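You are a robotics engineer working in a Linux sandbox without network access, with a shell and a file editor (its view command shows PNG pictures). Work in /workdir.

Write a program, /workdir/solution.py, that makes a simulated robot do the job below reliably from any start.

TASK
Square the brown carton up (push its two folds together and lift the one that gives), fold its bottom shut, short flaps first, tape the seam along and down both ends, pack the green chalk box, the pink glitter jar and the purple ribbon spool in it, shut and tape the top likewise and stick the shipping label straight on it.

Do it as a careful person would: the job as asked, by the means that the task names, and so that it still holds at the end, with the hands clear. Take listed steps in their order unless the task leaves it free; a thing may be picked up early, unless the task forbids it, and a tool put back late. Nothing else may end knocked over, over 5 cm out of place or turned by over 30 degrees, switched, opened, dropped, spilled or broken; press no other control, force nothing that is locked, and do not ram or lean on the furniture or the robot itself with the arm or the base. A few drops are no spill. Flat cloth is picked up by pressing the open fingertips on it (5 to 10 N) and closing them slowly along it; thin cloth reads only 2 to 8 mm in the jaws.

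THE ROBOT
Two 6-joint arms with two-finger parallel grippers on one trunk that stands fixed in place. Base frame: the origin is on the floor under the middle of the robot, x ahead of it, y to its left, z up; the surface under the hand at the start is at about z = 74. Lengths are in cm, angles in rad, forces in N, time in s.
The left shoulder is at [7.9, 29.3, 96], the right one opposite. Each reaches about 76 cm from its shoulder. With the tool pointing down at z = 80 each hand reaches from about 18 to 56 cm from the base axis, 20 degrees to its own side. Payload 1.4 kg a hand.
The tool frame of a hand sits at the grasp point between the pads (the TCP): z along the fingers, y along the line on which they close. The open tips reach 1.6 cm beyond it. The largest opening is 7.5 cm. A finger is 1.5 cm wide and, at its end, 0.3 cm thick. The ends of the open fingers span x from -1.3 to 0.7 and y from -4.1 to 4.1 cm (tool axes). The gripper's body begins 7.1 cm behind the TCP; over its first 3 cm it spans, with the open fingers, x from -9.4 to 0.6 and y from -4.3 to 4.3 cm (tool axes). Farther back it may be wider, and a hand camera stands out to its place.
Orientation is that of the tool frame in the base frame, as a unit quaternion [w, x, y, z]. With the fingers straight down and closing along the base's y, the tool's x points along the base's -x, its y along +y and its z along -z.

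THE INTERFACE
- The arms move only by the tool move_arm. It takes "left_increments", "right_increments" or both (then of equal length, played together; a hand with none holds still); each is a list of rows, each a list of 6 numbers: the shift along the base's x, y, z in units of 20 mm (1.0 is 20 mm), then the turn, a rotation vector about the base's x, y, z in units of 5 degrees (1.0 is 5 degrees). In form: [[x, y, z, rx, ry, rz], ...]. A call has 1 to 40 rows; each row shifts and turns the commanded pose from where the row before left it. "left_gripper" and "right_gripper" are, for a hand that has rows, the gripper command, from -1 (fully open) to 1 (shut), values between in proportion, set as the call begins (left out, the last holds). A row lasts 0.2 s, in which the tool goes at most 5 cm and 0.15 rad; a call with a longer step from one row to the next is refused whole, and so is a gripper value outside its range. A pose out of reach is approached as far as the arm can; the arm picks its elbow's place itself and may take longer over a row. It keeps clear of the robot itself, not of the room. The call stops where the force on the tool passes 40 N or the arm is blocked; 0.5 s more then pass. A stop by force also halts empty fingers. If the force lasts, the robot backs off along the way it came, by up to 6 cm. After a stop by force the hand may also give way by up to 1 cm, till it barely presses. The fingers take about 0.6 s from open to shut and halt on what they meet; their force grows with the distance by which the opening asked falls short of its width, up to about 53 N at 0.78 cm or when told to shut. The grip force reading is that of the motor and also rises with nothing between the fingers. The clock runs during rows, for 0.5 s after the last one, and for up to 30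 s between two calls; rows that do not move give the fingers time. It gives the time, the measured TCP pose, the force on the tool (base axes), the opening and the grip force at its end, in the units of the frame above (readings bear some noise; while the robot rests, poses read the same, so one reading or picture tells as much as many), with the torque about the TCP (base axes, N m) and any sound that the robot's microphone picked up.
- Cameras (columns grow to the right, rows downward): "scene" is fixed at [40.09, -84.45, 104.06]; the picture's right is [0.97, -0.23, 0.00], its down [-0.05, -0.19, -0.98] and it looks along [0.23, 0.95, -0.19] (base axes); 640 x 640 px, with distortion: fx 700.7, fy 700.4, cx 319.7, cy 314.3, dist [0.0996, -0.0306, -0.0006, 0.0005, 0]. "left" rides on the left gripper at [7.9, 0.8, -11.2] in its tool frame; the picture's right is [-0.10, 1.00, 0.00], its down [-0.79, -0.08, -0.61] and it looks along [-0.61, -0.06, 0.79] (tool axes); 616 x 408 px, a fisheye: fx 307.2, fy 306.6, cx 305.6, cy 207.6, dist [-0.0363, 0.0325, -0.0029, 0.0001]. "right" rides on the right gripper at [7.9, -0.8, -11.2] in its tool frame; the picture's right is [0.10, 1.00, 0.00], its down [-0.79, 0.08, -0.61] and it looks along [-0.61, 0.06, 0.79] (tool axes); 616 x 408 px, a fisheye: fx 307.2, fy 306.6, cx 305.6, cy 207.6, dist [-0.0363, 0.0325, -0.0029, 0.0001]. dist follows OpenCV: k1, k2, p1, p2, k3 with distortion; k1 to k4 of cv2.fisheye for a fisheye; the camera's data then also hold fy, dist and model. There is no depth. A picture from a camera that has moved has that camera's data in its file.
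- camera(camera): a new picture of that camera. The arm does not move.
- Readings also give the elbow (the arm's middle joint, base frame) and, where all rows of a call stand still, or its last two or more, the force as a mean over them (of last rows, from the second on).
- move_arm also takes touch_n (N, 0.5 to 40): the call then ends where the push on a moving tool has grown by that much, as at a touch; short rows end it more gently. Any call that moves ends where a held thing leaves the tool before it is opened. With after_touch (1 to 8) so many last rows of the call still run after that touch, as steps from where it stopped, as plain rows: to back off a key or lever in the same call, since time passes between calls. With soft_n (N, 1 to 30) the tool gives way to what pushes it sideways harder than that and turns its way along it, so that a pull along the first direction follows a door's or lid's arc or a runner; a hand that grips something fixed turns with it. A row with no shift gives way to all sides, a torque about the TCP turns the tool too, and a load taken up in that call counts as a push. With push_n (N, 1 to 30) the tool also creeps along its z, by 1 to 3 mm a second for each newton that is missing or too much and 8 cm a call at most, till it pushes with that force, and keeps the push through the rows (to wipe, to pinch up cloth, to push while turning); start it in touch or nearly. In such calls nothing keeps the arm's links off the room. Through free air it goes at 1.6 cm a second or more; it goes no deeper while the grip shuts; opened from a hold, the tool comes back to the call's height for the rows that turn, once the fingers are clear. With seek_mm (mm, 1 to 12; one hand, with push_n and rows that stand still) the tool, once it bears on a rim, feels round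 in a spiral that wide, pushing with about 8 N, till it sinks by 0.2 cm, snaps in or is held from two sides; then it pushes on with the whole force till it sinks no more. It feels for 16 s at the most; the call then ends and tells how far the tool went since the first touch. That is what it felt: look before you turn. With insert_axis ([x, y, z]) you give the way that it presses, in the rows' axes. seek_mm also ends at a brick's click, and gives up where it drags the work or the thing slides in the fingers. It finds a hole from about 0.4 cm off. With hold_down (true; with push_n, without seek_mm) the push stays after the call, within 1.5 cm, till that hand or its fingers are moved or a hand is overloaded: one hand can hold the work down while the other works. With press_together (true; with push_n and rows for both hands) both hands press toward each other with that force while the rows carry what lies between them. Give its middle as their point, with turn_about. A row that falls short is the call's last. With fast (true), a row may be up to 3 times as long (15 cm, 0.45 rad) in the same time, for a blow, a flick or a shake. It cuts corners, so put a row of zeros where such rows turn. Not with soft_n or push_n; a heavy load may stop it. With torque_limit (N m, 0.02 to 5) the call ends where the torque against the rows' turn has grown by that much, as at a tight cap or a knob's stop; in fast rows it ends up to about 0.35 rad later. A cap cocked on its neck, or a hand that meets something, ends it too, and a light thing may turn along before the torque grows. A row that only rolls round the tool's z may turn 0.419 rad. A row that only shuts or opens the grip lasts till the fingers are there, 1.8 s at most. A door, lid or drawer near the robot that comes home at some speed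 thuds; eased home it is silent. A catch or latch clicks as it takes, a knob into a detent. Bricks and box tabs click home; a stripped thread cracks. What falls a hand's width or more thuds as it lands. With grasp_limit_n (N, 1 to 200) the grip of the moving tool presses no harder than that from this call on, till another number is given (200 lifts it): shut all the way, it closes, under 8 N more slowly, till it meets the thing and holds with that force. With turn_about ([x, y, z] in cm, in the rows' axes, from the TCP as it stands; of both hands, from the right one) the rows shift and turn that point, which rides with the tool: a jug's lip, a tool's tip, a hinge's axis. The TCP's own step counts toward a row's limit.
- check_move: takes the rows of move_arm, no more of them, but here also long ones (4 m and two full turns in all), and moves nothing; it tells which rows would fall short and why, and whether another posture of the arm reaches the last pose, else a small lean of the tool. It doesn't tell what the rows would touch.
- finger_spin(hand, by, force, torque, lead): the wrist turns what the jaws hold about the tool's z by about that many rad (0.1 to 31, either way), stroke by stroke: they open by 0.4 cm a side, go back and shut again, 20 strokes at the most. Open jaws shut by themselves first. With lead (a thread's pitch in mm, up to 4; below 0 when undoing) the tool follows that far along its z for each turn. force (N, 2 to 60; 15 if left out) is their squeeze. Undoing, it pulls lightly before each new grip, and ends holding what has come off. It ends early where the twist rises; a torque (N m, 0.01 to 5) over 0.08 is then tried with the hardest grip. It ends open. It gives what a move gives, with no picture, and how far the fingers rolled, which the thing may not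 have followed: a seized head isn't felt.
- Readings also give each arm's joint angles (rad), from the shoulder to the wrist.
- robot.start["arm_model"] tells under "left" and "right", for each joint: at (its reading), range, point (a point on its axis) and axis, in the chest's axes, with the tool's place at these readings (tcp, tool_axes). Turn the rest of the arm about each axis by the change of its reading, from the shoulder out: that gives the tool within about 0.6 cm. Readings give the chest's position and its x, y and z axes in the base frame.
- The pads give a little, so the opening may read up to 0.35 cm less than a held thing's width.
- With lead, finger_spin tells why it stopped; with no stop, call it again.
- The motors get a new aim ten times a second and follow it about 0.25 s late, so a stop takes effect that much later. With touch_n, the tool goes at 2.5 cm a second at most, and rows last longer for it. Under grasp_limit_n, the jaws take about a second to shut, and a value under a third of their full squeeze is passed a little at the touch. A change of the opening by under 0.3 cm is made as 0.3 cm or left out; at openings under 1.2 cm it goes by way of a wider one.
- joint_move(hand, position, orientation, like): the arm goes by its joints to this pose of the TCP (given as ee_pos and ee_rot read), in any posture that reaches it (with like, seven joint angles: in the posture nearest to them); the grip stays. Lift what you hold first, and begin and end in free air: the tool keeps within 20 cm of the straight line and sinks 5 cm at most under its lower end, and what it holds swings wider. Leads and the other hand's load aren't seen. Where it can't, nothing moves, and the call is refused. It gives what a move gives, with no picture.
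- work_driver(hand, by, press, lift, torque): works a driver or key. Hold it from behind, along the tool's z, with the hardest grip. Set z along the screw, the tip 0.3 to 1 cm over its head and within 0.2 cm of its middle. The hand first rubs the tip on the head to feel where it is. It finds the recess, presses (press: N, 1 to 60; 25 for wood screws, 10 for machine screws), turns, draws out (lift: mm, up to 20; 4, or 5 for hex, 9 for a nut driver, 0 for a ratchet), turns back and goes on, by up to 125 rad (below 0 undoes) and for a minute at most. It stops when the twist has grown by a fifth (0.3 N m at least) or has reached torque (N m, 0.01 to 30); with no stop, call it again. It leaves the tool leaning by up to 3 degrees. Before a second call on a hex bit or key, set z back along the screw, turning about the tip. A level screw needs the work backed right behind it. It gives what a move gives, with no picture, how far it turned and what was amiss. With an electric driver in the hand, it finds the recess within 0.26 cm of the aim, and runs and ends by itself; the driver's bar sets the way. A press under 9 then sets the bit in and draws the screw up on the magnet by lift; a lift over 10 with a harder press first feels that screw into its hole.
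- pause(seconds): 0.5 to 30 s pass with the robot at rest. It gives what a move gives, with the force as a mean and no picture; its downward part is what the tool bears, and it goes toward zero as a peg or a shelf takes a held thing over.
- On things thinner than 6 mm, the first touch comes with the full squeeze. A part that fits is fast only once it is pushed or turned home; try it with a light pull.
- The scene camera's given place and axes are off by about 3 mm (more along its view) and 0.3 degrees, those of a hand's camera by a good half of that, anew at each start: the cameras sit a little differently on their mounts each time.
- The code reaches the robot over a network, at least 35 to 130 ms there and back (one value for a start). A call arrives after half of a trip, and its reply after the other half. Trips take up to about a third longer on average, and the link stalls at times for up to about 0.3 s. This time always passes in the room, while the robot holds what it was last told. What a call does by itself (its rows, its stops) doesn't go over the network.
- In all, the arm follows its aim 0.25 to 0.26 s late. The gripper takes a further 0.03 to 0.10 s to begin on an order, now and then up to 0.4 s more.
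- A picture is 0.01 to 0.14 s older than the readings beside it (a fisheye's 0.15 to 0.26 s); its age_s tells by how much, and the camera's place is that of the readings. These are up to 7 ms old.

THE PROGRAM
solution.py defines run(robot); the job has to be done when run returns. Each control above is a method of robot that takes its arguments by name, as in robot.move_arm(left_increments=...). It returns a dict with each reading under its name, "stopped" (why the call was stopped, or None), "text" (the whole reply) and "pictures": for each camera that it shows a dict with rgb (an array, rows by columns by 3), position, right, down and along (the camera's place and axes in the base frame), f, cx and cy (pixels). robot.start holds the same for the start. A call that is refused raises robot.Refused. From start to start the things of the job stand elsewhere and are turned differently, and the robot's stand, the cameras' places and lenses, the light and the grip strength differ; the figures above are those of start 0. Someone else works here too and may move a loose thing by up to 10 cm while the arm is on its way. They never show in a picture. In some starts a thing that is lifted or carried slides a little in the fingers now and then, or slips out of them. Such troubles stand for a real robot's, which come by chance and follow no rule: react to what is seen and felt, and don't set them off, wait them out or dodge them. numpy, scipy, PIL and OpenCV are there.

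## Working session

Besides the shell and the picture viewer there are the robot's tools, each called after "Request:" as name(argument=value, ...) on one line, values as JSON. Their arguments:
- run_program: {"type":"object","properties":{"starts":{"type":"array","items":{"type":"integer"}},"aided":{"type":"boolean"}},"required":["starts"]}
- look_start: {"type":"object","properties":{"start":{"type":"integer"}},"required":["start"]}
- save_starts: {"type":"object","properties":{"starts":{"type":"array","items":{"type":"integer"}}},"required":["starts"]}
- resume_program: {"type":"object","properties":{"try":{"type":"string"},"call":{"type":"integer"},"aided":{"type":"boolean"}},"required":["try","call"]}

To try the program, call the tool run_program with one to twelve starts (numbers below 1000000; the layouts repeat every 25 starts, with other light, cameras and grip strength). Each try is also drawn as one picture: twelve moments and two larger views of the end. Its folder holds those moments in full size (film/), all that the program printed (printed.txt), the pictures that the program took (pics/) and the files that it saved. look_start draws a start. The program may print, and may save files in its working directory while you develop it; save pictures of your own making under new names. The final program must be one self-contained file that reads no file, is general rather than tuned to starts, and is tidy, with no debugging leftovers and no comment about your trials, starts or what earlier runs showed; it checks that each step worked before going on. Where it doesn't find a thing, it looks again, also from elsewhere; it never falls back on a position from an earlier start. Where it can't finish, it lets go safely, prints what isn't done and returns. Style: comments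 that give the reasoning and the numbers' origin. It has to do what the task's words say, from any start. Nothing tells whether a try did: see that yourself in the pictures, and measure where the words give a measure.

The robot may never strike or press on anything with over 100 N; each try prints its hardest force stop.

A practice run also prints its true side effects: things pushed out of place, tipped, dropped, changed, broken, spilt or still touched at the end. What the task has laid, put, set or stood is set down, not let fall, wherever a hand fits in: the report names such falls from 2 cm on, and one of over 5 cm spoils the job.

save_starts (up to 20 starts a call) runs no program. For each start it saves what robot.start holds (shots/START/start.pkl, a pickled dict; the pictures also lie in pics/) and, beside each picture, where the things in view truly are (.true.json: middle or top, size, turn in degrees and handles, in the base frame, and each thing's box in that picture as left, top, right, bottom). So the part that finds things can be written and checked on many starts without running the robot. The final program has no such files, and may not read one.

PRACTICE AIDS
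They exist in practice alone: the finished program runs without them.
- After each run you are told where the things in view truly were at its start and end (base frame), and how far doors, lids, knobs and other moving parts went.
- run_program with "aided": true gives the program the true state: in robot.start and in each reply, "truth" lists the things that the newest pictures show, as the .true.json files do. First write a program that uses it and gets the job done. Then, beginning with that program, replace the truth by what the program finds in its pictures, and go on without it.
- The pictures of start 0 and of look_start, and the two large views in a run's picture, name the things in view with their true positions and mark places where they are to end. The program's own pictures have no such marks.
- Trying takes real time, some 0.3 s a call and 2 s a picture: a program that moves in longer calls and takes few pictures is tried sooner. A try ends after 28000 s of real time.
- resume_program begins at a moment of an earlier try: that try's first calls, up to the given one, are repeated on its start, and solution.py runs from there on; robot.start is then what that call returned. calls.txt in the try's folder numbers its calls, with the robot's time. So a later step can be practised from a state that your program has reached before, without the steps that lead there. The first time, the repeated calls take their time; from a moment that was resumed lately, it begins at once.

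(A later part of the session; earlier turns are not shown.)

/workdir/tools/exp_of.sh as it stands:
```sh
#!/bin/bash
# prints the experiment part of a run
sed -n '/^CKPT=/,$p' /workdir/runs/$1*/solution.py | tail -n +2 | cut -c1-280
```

View /workdir/view/a.png

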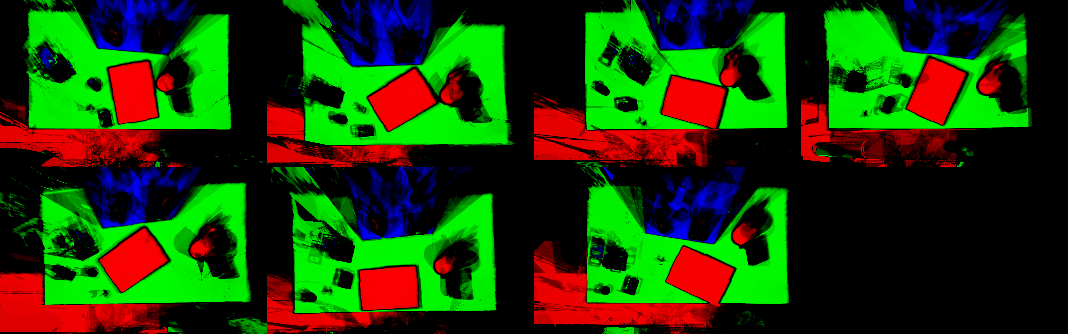

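```bash
cd /workdir; for n in 016 017 025; do echo "== $n"; tools/exp_of.sh $n | cut -c1-260; done; cat tools/label_exp.txt; echo == 064; tools/exp_of.sh 064 | cut -c1-260
```

```text
== 016
def run(robot):
    rig,S=restore(robot); C=S['carton']; u=C.R[:,0]; v=C.R[:,1]
    R=rot(Y,-15)@DOWN; a=C((0,3,0))
    rig.play({'right':rig.swing('right',tip_at(a+Z*8,R))},{'right':7.5})
    rig.go('right',tip_at(a+Z*0.6,R),speed=1); st(rig,'on','right')
    rig.play({'right':[rig.aim('right')]*3},None,{'right':-4*Z}); st(rig,'press','right'); angles(rig,'scene')
    rig.shift('right',(-4,10,0),speed=1); st(rig,'dragged','right')
    rig.shift('right',(0,0,8),push=(0,0,0)); angles(rig,'scene')
    rig.play({'right':rig.swing('right',tip_at(vec(40,-25,92),rot(Y,-10)@DOWN))},rest=2)
    angles(rig,'scene'); T=true_flat(rig); note(T.p,heading(T.R[:,0]))
    C=flat(*(T.p[:2]+(0.77,-0.45)),heading(T.R[:,0])-0.84)
    checkpoint('moved',rig,carton=C)
    u=C.R[:,0]; v=C.R[:,1]
    t=45
    R={'left':rot(Z,10)@axes(-u*cosd(t)-Z*sind(t),x=v),'right':rot(Z,-10)@axes(u*cosd(t)-Z*sind(t),x=v)}
    def P(s,x,z): return tip_at(C((x,0,z)),R[s])
    rig.play({'left':rig.swing('left',P('left',19,6)),'right':rig.swing('right',P('right',-19,6))},{'left':0,'right':0.6})
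    def both(xl,zl,xr,zr,F=0,speed=0.5,rest=0,g=None):
        rig.play({'left':rig.line('left',P('left',xl,zl),speed=speed),'right':rig.line('right',P('right',xr,zr),speed=speed)},{'right':g},{'left':-u*F-0.1*F*Z,'right':u*F-0.1*F*Z},rest=rest)
    for g in (0.7,1.0):
        both(19.5,2,-19.5,2,speed=1,g=g,rest=3); both(19,-0.6,-19,-0.4,speed=0.4); st(rig,'table')
        z0={s:rig.where(s)(TIP)[2]-TABLE for s in SIDES}; zl,zr=z0['left']-0.5,z0['right']-0.5
        both(15,zl,-15,zr,speed=0.3); st(rig,'touch'); rig.look('right'); rig.look('left')
        x={s:C.inv()(rig.where(s)(TIP))[0] for s in SIDES}; note(x)
        if x['left']-x['right']<32.5: continue
        both(x['left'],zl,x['right'],zr,F=8,speed=0.3); st(rig,'F8');  angles(rig,'scene')
        for F in (16,24,30):
            rig.play({s:[rig.aim(s)]*5 for s in SIDES},None,{'left':-u*F-0.1*F*Z,'right':u*F-0.1*F*Z}); st(rig,'F%d'%F); angles(rig)
            if np.linalg.norm(rig.lag('left')-rig.lag('right'))>7: return
        both(x['left'],zl,x['right']+0.2,zr+2.5,F=30,speed=0.4); st(rig,'lift'); angles(rig); rig.look('right'); rig.look('left')
        if rig.robot.truth['left wall']['now']>5: return
        both(x['left'],zl,x['right'],zr,F=30,speed=0.4)
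        rig.play({s:[rig.aim(s)]*5 for s in SIDES},None,{'left':-u*0,'right':u*0}); angles(rig)
== 017
def run(robot):
    rig,S=restore(robot); C=S['carton']; u=C.R[:,0]; v=C.R[:,1]
    t=45
    R={'left':rot(Z,10)@axes(-u*cosd(t)-Z*sind(t),x=v),'right':rot(Z,-10)@axes(u*cosd(t)-Z*sind(t),x=v)}
    def P(s,x,z): return tip_at(C((x,0,z)),R[s])
    rig.play({'left':rig.swing('left',P('left',19,6)),'right':rig.swing('right',P('right',-19,6))},{'left':0,'right':0.7})
    def both(xl,zl,xr,zr,F=0,speed=0.5,rest=0,g=None):
        rig.play({'left':rig.line('left',P('left',xl,zl),speed=speed),'right':rig.line('right',P('right',xr,zr),speed=speed)},{'right':g},{'left':-u*F-0.1*F*Z,'right':u*F-0.1*F*Z},rest=rest)
    both(19.5,2,-19.5,2,speed=1,rest=1); both(19,-0.6,-19,-0.4,speed=0.4)
    z0={s:rig.where(s)(TIP)[2]-TABLE for s in SIDES}; zl,zr=z0['left']-0.5,z0['right']-0.5
    both(15,zl,-15,zr,speed=0.3); st(rig,'touch')
    x={s:C.inv()(rig.where(s)(TIP))[0] for s in SIDES}
    rig.look('scene')
    for F in (4,8,12,16,20,25,30):
        both(x['left'],zl,x['right'],zr,F=F,speed=0.3,rest=2)
        both(x['left'],zl,x['right']+0.2,zr+2.5,F=F,speed=0.4); st(rig,'lift%d'%F,'right'); angles(rig)
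        if rig.robot.truth['left wall']['now']>4: break
    def arc(th): return P('right',x['right']+14*(1-cosd(th)),z0['right']+14*sind(th)-0.5-min(1,th/60))
    def to(a,b,F):
        d=unit(u*(20+14*cosd(b))-Z*14*sind(b))
        rig.play({'left':[rig.aim('left')],'right':[arc(k) for k in np.linspace(a,b,int(abs(b-a)/4)+2)[1:]]},None,{'left':-u*F*d@u*u*1-Z*1 if 0 else -u*F*(d@u)-Z,'right':d*F}); st(rig,'arc%d'%b); angles(rig)
    to(10,20,8); to(20,40,4); to(40,60,3); to(60,90,2); rig.look('scene'); rig.look('left'); rig.look('right')
    checkpoint('sq',rig,carton=C,x=x,z0=z0)
    a=90
    for top in (90,110,130):
        if top>90: to(a,top,2)
        to(top,top-20,0); to(top-20,top-45,0); a=top-45
        rig.robot.pause(seconds=3); angles(rig,'scene')
== 025
def run(robot):
    rig,S=restore(robot); C=S['carton']; u=C.R[:,0]; v=C.R[:,1]; x=S['x']; z0=S['z0']
    t=45
    R={'left':rot(Z,10)@axes(-u*cosd(t)-Z*sind(t),x=v),'right':rot(Z,-10)@axes(u*cosd(t)-Z*sind(t),x=v)}
    def P(s,x,z): return tip_at(C((x,0,z)),R[s])
    def arc(th): return P('right',x['right']+14*(1-cosd(th))+1.0,0.7+14*sind(th)-1.2)
    def to(a,b,F):
        rig.play({'right':[arc(k) for k in np.linspace(a,b,int(abs(b-a)/3)+2)[1:]]},None,{'right':F}); st(rig,'arc%d'%b,'right'); angles(rig)
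    rig.look('scene')
    rig.go('right',arc(90)+Z*1.2,gap=3.5,speed=0.5,rest=1); st(rig,'open','right'); angles(rig)
    to(90,90,1*u-8*Z); shot(rig,'right')
    to(90,102,1*u-10*Z)
    rig.go('left',rig.aim('left')+(4*u+0.5*Z),push=(0,0,0)); angles(rig)
    rig.go('left',rig.aim('left')+(12*u+12*Z))
    to(102,125,-7*Z); to(125,150,-4*Z); shot(rig,'right')
    to(150,110,0*Z); to(110,85,0*Z); rig.shift('right',-3*u+3*Z); 
    rig.robot.pause(seconds=5); angles(rig,'scene')
    checkpoint('tube',rig)
def lab(rig,L,tag=''):
    t=rig.robot.truth.get('shipping label')
    if t: note(f'  #{rig.robot.n}',tag,'label',f1(L.inv()(vec(*t['centre'])+OFFSET)),'yaw',wrap(t['yaw']+90-heading(L.R[:,0]),180),t['tilt'],t['foot_top_z'],{k:v for k,v in t.items() if k not in ('name','centre','yaw','tilt','foot_top_z','size','box')})
def body(rig,L):
    y=3.2
    def at(x,z,pitch=15): return L@tip_at(vec(x,y,z),axes(vec(-cosd(pitch),0,-sind(pitch)),y=Z))
    def thumb(x,z,yy=y): return L@tip_at(vec(x,yy,z),aslant(150,30),vec(0.5,0,1.6))
    travel(rig,'right',vantage(rig,'right',L(vec(0,3,1)),L.R@vec(0.7,-0.6,-0.55),28),gap=7.5,rest=2)
    travel(rig,'left',at(2.8,7)); rig.settle('left'); st(rig,'over','left'); shot(rig,'right','1'); lab(rig,L)
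    rig.go('left',at(2.8,3.5),speed=0.5,rest=2); st(rig,'3.5','left'); shot(rig,'right','2'); lab(rig,L)
    rig.go('left',at(3.1,1.2),speed=0.4,rest=2); st(rig,'1.2','left'); shot(rig,'right','3'); lab(rig,L)
    checkpoint('laid',rig,L=L)
    travel(rig,'right',thumb(-3.5,4),gap=3.0); rig.go('right',thumb(-3.5,0),speed=0.6); rig.play({'right':[thumb(-3.5,0)]*3},pushes={'right':-6*Z}); st(rig,'thumb','right'); shot(rig,'right','4'); lab(rig,L)
    rig.grip('left',1.5); st(rig,'open','left'); shot(rig,'right','5'); lab(rig,L)
    rig.go('left',at(8,2.0),speed=0.5,rest=2); st(rig,'away','left'); shot(rig,'right','6'); lab(rig,L); showbox(rig)
    checkpoint('free',rig,L=L)
    travel(rig,'left',vantage(rig,'left',L(vec(3,3,0)),L.R@vec(-1,0.3,-0.55),33),gap=7.5,rest=2); shot(rig,'left','7')
    rig.go('right',thumb(4,0),speed=0.6); st(rig,'wipe','right'); shot(rig,'left','8'); lab(rig,L); showbox(rig)
    rig.play({'right':[thumb(4,0)]*2},pushes={'right':NO_PUSH}); rig.shift('right',5*Z); shot(rig,'left','9'); lab(rig,L); showbox(rig)
def experiment(robot):
    rig,S=restore(robot); body(rig,S['L'])
== 064
def lab(rig,tag=''):
    t=rig.robot.truth.get('shipping label')
    if t: note(f'  #{rig.robot.n}',tag,'label',f1(vec(*t['centre'])+OFFSET),t['yaw'],t['tilt'],t['foot_top_z'],t['size'],'in hand',f1(rig.where('left').inv()(vec(*t['centre'])+OFFSET)))
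def body(rig):
    Lb=flat(58.8+0.8,12.5-0.45,0,81.5); L=flat(47.6,-14.8,138,84.55)
    grip=tip_at(vec(-3.2,0,0),axes(vec(cosd(15),0,-sind(15)),y=Z))
    P=Lb@grip
    travel(rig,'left',P+-5*P.R[:,2],gap=2.5); rig.settle('left')
    travel(rig,'right',vantage(rig,'right',Lb(vec(-3,0,2)),vec(0.1,1,-0.45),30),gap=7.5,rest=2)
    rig.go('left',P,speed=0.8,rest=2); st(rig,'at','left'); shot(rig,'right','1'); shot(rig,'left','1l'); lab(rig)
    rig.grip('left',0); st(rig,'shut','left'); shot(rig,'right','2'); lab(rig)
    rig.shift('left',Lb.R@vec(-4,0,1.5),speed=0.5,rest=2); st(rig,'peel','left'); shot(rig,'right','3'); lab(rig)
    rig.shift('left',Lb.R@vec(-5,0,4),speed=0.5,rest=2); st(rig,'off','left'); shot(rig,'right','4'); shot(rig,'left','4l'); lab(rig)
    checkpoint('label',rig,L=L)
def experiment(robot):
    rig,S=restore(robot); body(rig)
```

```bash
cd /workdir; cut -c1-150 runs/017_start8/log.txt | head -60; cut -c1-150 runs/025_start8/log.txt | head -40
```

```text
  STOP 51 stopped in row 11 (left hand): the force on the tool passed its limit at 40 N (the readings are from after the stop); the commanded pose is 
#51 touch l tip 46.3 3.8 74.3 lag 0.0 0.0 0.0 (0 0 0) F (2 -1 -1) g 0.0
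#51 touch r tip 44.2 -30.9 74.4 lag 0.0 0.0 0.0 (0 0 0) F (-1 1 0) g 0.72
#54 lift4 r tip 43.7 -30.6 76.1 lag -0.1 0.0 -0.2 (0 0 0) F (1 -7 -2) g 0.68
  #54  bB=0 bT=0 bW=178 fB=0.1 fT=0 lB=0 lT=0 lW=2 rB=0 rW=2 None
#56 lift8 r tip 43.6 -30.7 75.9 lag -0.1 -0.0 -0.5 (0 -1 0) F (2 -10 -4) g 0.65
  #56  bB=0 bT=0 bW=178 fB=0.1 fT=0 lB=0 lT=0 lW=2.1 rB=0 rW=2.1 None
#58 lift12 r tip 43.6 -30.7 76.0 lag -0.2 -0.0 -0.3 (0 0 1) F (1 -14 -1) g 0.62
  #58  bB=0 bT=0 bW=172 fB=0.1 fT=0 lB=0 lT=0 lW=8.3 rB=0 rW=8.3 None
#59 arc20 l tip 45.9 3.8 73.8 lag -0.0 -0.1 0.5 (-1 0 0) F (-3 9 5) g 0.0
#59 arc20 r tip 43.6 -30.5 77.7 lag -0.2 -0.4 -0.6 (-1 0 0) F (2 -11 -1) g 0.65
  #59  bB=0 bT=0 bW=171 fB=0.1 fT=0 lB=0 lT=0 lW=8.9 rB=0 rW=8.9 None
#60 arc40 l tip 45.9 3.8 73.9 lag -0.0 -0.0 0.6 (-1 0 0) F (0 5 6) g 0.0
#60 arc40 r tip 44.1 -29.7 81.2 lag 0.1 -2.1 -0.9 (-4 -1 0) F (4 -12 0) g 0.65
  #60  bB=0 bT=0 bW=171 fB=0.1 fT=0 lB=0 lT=0 lW=8.9 rB=0 rW=8.9 None
#61 arc60 l tip 46.0 4.0 73.9 lag 0.0 0.1 0.5 (-1 0 0) F (-2 3 6) g 0.0
#61 arc60 r tip 44.9 -25.3 84.8 lag 0.7 -1.4 -0.2 (-3 -2 -1) F (3 -7 3) g 0.69
  #61  bB=0 bT=0 bW=128 fB=0.1 fT=0 lB=0 lT=0 lW=51.5 rB=0 rW=51.5 None
#62 arc90 l tip 46.0 4.0 73.9 lag 0.0 0.1 0.5 (-1 0 0) F (0 2 6) g 0.0
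#62 arc90 r tip 45.3 -16.6 87.9 lag 0.7 0.3 1.1 (1 -2 0) F (5 -2 4) g 0.73
  #62  bB=0 bT=0 bW=88.2 fB=0.1 fT=0 lB=0 lT=0 lW=91.8 rB=0 rW=91.8 None
CKPT sq 65 109.3
#66 arc70 l tip 46.0 3.9 73.9 lag 0.1 0.1 0.6 (-1 0 0) F (1 2 4) g 0.0
#66 arc70 r tip 44.9 -21.8 86.8 lag 0.6 -0.1 0.8 (1 -2 0) F (-2 0 2) g 0.72
  #66  bB=0 bT=0 bW=111 fB=0.3 fT=0 lB=0 lT=0 lW=69.1 rB=0 rT=-0 rW=69.1 ([44.5, -5.9, 74.3], -92.0, 1)
#67 arc45 l tip 46.0 4.0 73.9 lag 0.1 0.1 0.5 (-1 0 0) F (-3 2 6) g 0.0
#67 arc45 r tip 44.4 -26.8 83.3 lag 0.4 -0.1 0.3 (1 -1 0) F (-1 0 1) g 0.72
  #67  bB=0 bT=0 bW=137 fB=0.3 fT=0 lB=0 lT=0 lW=43 rB=0 rT=-0 rW=43 ([44.5, -5.8, 74.2], -93.0, 0)
  #69  bB=0 bW=137 fB=0.3 fT=0 lB=0 lT=0 lW=42.9 rB=0 rT=-0 rW=42.9 ([44.5, -5.9, 74.2], -93.0, 0)
#70 arc110 l tip 46.1 4.2 73.9 lag 0.1 0.3 0.5 (-1 0 0) F (-3 4 7) g 0.0
#70 arc110 r tip 45.1 -11.4 87.0 lag 0.2 0.7 1.0 (2 -1 1) F (0 0 5) g 0.73
  #70  bB=0 bW=66.2 fB=0.3 fT=0 lB=0 lT=0 lW=114 rB=0 rT=-0 rW=114 ([44.5, -6.0, 74.4], -93.0, 1)
#71 arc90 l tip 46.0 4.0 73.9 lag 0.1 0.1 0.6 (-1 0 0) F (1 1 6) g 0.0
#71 arc90 r tip 44.9 -16.5 87.8 lag 0.3 0.4 1.0 (2 -1 0) F (-3 0 2) g 0.73
  #71  bB=0 bW=88.3 fB=0.3 fT=0 lB=0 lT=0 lW=91.7 rB=0 rT=-0 rW=91.7 ([44.5, -6.0, 74.3], -93.0, 1)
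#72 arc65 l tip 46.0 4.0 73.9 lag 0.1 0.1 0.6 (-1 0 0) F (0 0 7) g 0.0
#72 arc65 r tip 44.6 -22.7 86.4 lag 0.3 0.1 0.9 (2 -1 0) F (-3 1 3) g 0.72
  #72  bB=0 bW=116 fB=0.3 fT=0 lB=0 lT=0 lW=64.1 rB=0 rT=-0 rW=64.1 ([44.5, -6.0, 74.2], -93.0, 0)
  #74  bB=0 bT=0 bW=116 fB=0.3 fT=0 lB=0 lT=0 lW=64 rB=0 rT=-0 rW=64 ([44.5, -6.0, 74.2], -93.0, 0)
#75 arc130 l tip 46.1 4.2 73.9 lag 0.2 0.3 0.6 (-1 0 0) F (0 5 2) g 0.0
#75 arc130 r tip 45.5 -9.6 84.9 lag 0.3 -1.7 1.4 (1 0 -2) F (-4 -13 12) g 0.73
  #75  bB=0 bW=45 fB=0.3 fT=0 lB=0 lT=0 lW=135 rB=0 rT=-0 rW=135 ([44.3, -8.0, 75.0], -93.0, 5)
#76 arc110 l tip 46.0 3.9 73.9 lag 0.0 0.1 0.6 (-1 0 0) F (2 1 5) g 0.0
#76 arc110 r tip 45.1 -11.8 86.3 lag 0.2 0.3 0.3 (1 0 0) F (0 1 -1) g 0.72
  #76  bB=0 bT=0 bW=60.9 fB=0.3 lB=0 lT=0 lW=119 rB=0 rT=-0 rW=119 ([44.2, -7.8, 74.2], -93.0, 0)
#77 arc85 l tip 46.0 3.9 73.9 lag 0.0 0.1 0.6 (-1 0 0) F (0 1 5) g 0.0
#77 arc85 r tip 44.8 -17.5 87.9 lag 0.3 0.6 1.1 (3 -1 1) F (-5 1 1) g 0.72
  #77  bB=0 bT=0 bW=85.5 fB=0.3 lB=0 lT=0 lW=94.5 rB=0 rT=-0 rW=94.5 ([44.2, -7.8, 74.2], -93.0, 0)
  #79  bB=0 bT=0 bW=85.6 fB=0.3 lB=0 lT=0 lW=94.4 rB=0 rT=-0 rW=94.4 ([44.2, -7.8, 74.2], -93.0, 0)
#67 open r tip 44.6 -15.9 88.3 lag -0.1 0.0 -0.4 (0 0 0) F (-1 -2 -2) g 3.54
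  #67  bB=0 bT=0 bW=85.7 fB=0.1 fT=0 lB=0 lT=0 lW=94.3 rB=0 rT=-0 rW=94.3 ([44.1, -5.9, 75.0], -95.0, 3)
#68 arc90 r tip 44.9 -16.1 87.1 lag 0.3 -0.2 -0.4 (-1 -1 0) F (0 -1 10) g 3.58
  #68  bB=0 bT=0 bW=82.5 fB=0.1 fT=0.5 lB=0 lT=0 lW=97.5 rB=0 rT=-0 rW=97.5 ([44.1, -5.9, 74.3], -94.0, 1)
#70 arc102 r tip 44.7 -12.8 86.4 lag -0.1 0.2 -0.8 (0 0 1) F (-4 2 8) g 3.6
  #70  bB=0 bW=68.1 fB=0.1 fT=0.5 lB=0 lT=0 lW=112 rB=0 rT=-0 rW=112 ([44.1, -5.9, 74.4], -94.0, 1)
  #71  bB=0 bT=0 bW=69.2 fB=0.1 lB=0 lT=0 lW=111 rB=0 rT=-0 rW=111 ([44.1, -5.9, 74.2], -94.0, 0)
#73 arc125 r tip 44.6 -9.3 83.5 lag -0.6 -1.4 -1.5 (-3 2 -1) F (-2 -4 8) g 3.54
  #73  bB=0 bT=-2 bW=45 fB=1.5 fT=0.5 lB=0 lT=5.2 lW=135 rB=0 rT=-0 rW=135 ([43.4, -7.6, 74.3], -97.0, 1)
#74 arc150 r tip 44.4 -6.1 83.1 lag -1.0 -2.3 2.6 (1 5 -1) F (-9 -17 23) g 3.55
  #74  bB=0 bT=-13 bW=45 fB=1.4 fT=0.5 lB=0 lT=19.4 lW=135 rB=0 rT=-0 rW=135 ([42.5, -4.3, 74.2], -104.0, 0)
#76 arc110 r tip 45.1 -11.2 86.6 lag 0.1 -0.1 -0.1 (0 0 0) F (0 1 -1) g 3.54
  #76  bB=0 bT=-1.3 bW=71.3 fT=0.5 lB=0 lT=6.4 lW=109 rB=0 rT=-0 rW=109 ([42.6, -3.7, 74.2], -102.0, 0)
#77 arc85 r tip 44.7 -17.0 87.4 lag 0.1 0.1 -0.1 (0 0 0) F (-5 0 1) g 3.54
  #77  bB=0 bT=-1.3 bW=91.7 fT=0.5 lB=0 lT=6.4 lW=88.3 rB=0 rT=-0 rW=88.3 ([42.6, -3.8, 74.2], -102.0, 0)
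  #80  bB=0 bT=-1.3 bW=91.7 lB=0 lT=6.4 lW=88.3 rB=0 rT=-0 rW=88.3 ([42.6, -3.8, 74.2], -102.0, 0)
CKPT tube 80 129.2
```

```bash
cd /workdir; for n in 063 060 061; do echo "== $n"; tools/exp_of.sh $n | cut -c1-330; done; cut -c1-130 runs/063_start8/log.txt | grep -v ' box ' | head -30;  grep "^#.*at" runs/046_start8/log.txt | cut -c1-130 | head -32
```

```text
== 063
def now(rig,z,b0=None):
    b=showbox(rig)
    return flat(*b.p[:2],heading(b.R[:,0]),z) if b else b0
def experiment(robot):
    rig,S=restore(robot); L=flat(47.5,-14.8,138,84.55)
    take_gun(rig,S['stage'],WORK_GRIP)
    travel(rig,'right',L@upright_gun(-15,-5.5,-10)@WORK_GRIP,rest=2,speed=2.2); st(rig,'beside'); shot(rig,'scene','s0'); note(rig.robot.truth.get('blue tape gun'))
    checkpoint('gun2',rig,**S)
    tape_seam(rig,L,WORK_GRIP)
    rig.play({"left": [rig.aim("left")] * 2}, pushes={"left": NO_PUSH}); rig.shift('left',5*Z); showbox(rig)
    lay_gun(rig,S['stage'],WORK_GRIP)
    checkpoint('taped2',rig,**S)
    L=now(rig,84.55)
    travel(rig,'left',vantage(rig,'left',L(vec(6,0,-2)),L.R@vec(-1,0,-0.8),26),gap=7.5,rest=2); shot(rig,'left','L')
    travel(rig,'left',PARK['left'])
    travel(rig,'right',vantage(rig,'right',L(vec(-7,0,-2)),L.R@vec(0.8,-0.6,-0.7),24),gap=7.5,rest=2); shot(rig,'right','R')
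== 060
def body(rig,I):
    B=flat(42,-3.9,52)
    def place(x,y,z,a,s,t): return Pose((x,y,z),exp(np.radians([s,t,0]))@rot(Z,a)@DOWN)
    rig.look('left'); showbox(rig)
    pack_item(rig,'chalk box',I['chalk box'],B,place(-6,0,5.0,0,0,22))
    pack_item(rig,'glitter jar',I['glitter jar'],B,place(3.3,-1.5,6.2,178,-14,-15))
    checkpoint('packed',rig)
def experiment(robot):
    rig,S=restore(robot); body(rig,{'chalk box':flat(44,24.05,86),'glitter jar':flat(37,14.95,0)})
== 061
def now(rig,z,b0=None):
    b=showbox(rig)
    return flat(*b.p[:2],heading(b.R[:,0]),z) if b else b0
def body(rig,B,S):
    W=flat(48,-14,132)
    travel(rig,'left',PARK['left'])
    carry_carton(rig,B,W)
    L=now(rig,84.4,W+10.4*Z); checkpoint('back',rig,**S)
    fold_short(rig,L); L=now(rig,84.4,L); checkpoint('short2',rig,**S)
    travel(rig,'right',PARK['right'])
    for g in (-1,1):
        crease_long(rig,L,g); L=now(rig,84.4,L)
    hold_shut(rig,L); L=now(rig,84.55,L)
    rig.room['carton']=(L+-5.3*Z,HALF)
    checkpoint('long2',rig,**S)
    take_gun(rig,S['stage'],WORK_GRIP)
    travel(rig,'right',L@upright_gun(-15,-5.5,-10)@WORK_GRIP,rest=2,speed=2.2); st(rig,'beside')
    tape_seam(rig,L,WORK_GRIP)
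    rig.play({"left": [rig.aim("left")] * 2}, pushes={"left": NO_PUSH}); rig.shift('left',5*Z); showbox(rig)
    lay_gun(rig,S['stage'],WORK_GRIP)
    checkpoint('taped2',rig,**S)
def experiment(robot):
    rig,S=restore(robot); rig.look('left')
    S=dict(home=flat(51.9+0.9,-55.1-0.4,10,76.9)@Pose((14.15,-5.05,0)),stage=flat(44,-52,60,76.9)@Pose((14.15,-5.05,0)))
    body(rig,flat(42,-4,52),S)
    L=now(rig,84.55)
    travel(rig,'left',vantage(rig,'left',L(vec(6,0,-2)),L.R@vec(-1,0,-0.8),26),gap=7.5,rest=2); shot(rig,'left','L')
    travel(rig,'left',PARK['left'])
    travel(rig,'right',vantage(rig,'right',L(vec(-7,0,-2)),L.R@vec(0.8,-0.6,-0.7),24),gap=7.5,rest=2); shot(rig,'right','R')
#297 gun r tip 43.4 -57.1 74.7 lag 0.3 -0.2 -0.2 (0 0 0) F (1 -1 2) g 2.18
#299 beside l tip 45.6 -12.4 85.5 lag 0.7 0.0 0.5 (-1 -2 1) F (-2 3 15) g 4.49
#299 beside r tip 65.0 -27.8 96.3 lag 0.1 -0.0 -0.7 (0 1 0) F (-1 0 -2) g 2.18
{'name': 'blue tape gun', 'centre': [63.5, -29.5, 92.2], 'size': [30.7, 12.5, 5.8], 'yaw': 136.0, 'tilt': 90, 'foot_top_z': [76.0,
CKPT gun2 300 631.9
  SOUND 302 ['rip']
  SOUND 306 ['snap, rip, rip']
  SOUND 311 ['rip']
#311 brace l tip 50.2 -9.3 85.3 lag 0.5 0.3 0.3 (0 -2 1) F (-1 1 12) g 0.0
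  SOUND 312 ['rip, rip, rip']
  SOUND 313 ['rip, rip, rip, rip, rip']
CKPT far 313 665.5
  SOUND 315 ['rip']
  SOUND 316 ['rip, snap, rip']
CKPT down 316 670.2
  SOUND 319 ['snap']
CKPT taped2 330 700.9
#151 (np.float64(-11.5), -5.5, -10, 0, 0) at -11.4 0.3 -6.3 F (-5 -3 -4) box -0.0 0.0 -5.3 tilt (0 0)
#152 (np.float64(-11.5), -5.5, -10, 3.5, 0) at -11.4 0.2 -6.3 F (-5 -2 -5) box -0.0 0.0 -5.3 tilt (0 0)
#153 (np.float64(-11.5), -0.2, -10, 3.5, 0) at -11.4 0.3 -1.1 F (-4 -1 -7) box -0.0 0.0 -5.3 tilt (0 0)
#154 (np.float64(-11.5), np.float64(0.2), -10, 3.5, 0) at -10.9 0.3 -0.2 F (-4 2 -5) box -0.0 0.0 -5.3 tilt (0 0)
#155 (np.float64(-11.5), np.float64(0.6), -10, 3.5, 0) at -7.0 0.7 0.9 F (-4 -2 -3) box -0.0 0.0 -5.3 tilt (0 0)
#156 (-4, 1.2, -10, 0.3, 5) at -4.1 0.2 0.7 F (-5 -3 1) box -0.0 0.0 -5.3 tilt (0 0)
#162 (2, 1.2, 20, 0.3, 5) at 2.0 0.3 0.7 F (-2 -3 2) box -0.0 0.0 -5.3 tilt (0 0)
#163 (9.5, 1.2, 55, 0.3, 5) at 9.2 0.3 0.7 F (-2 2 0) box -0.0 0.0 -5.3 tilt (0 0)
#164 (np.float64(10.2), 1.2, 55, 0.3, 5) at 11.2 0.4 -1.0 F (-1 1 -2) box -0.0 0.0 -5.3 tilt (0 0)
#165 (np.float64(11.5), -1.0, 55, -3.5, 0) at 11.1 0.1 -1.2 F (4 -1 -4) box -0.0 0.0 -5.3 tilt (0 0)
#166 (np.float64(11.5), -6, 55, -3.5, 0.3) at 11.2 0.1 -6.2 F (4 -1 -1) box -0.0 0.0 -5.3 tilt (0 0)
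#167 (np.float64(11.5), -6, 48, -3.5, 0) at 11.2 0.4 -6.4 F (4 0 -7) box -0.0 0.0 -5.3 tilt (0 0)
#168 (np.float64(11.5), -6, 41, -3.5, 0) at 11.3 0.3 -6.4 F (4 1 -8) box -0.0 0.0 -5.3 tilt (0 0)
#169 (np.float64(11.5), -6, 34, -3.5, 0) at 11.6 0.1 -6.3 F (6 -2 -9) box -0.0 -0.1 -5.3 tilt (0 0)
#170 (np.float64(11.5), -6, 27, -3.5, 0) at 11.9 -0.4 -5.7 F (7 0 -7) box -0.0 -0.1 -5.3 tilt (0 0)
#171 (np.float64(11.5), -6, 27, 0, 0) at 12.0 -0.4 -5.8 F (2 -3 -5) box -0.0 -0.1 -5.3 tilt (0 0)
#172 (np.float64(14.6), -6, 27, 0, 0) at 14.2 0.5 -6.9 F (-2 3 -7) box -0.0 -0.1 -5.3 tilt (0 0)
#173 (np.float64(15.6), 3, 27, 0, 0) at 15.1 0.3 2.4 F (-1 -1 -6) box -0.0 -0.1 -5.3 tilt (0 0)
```

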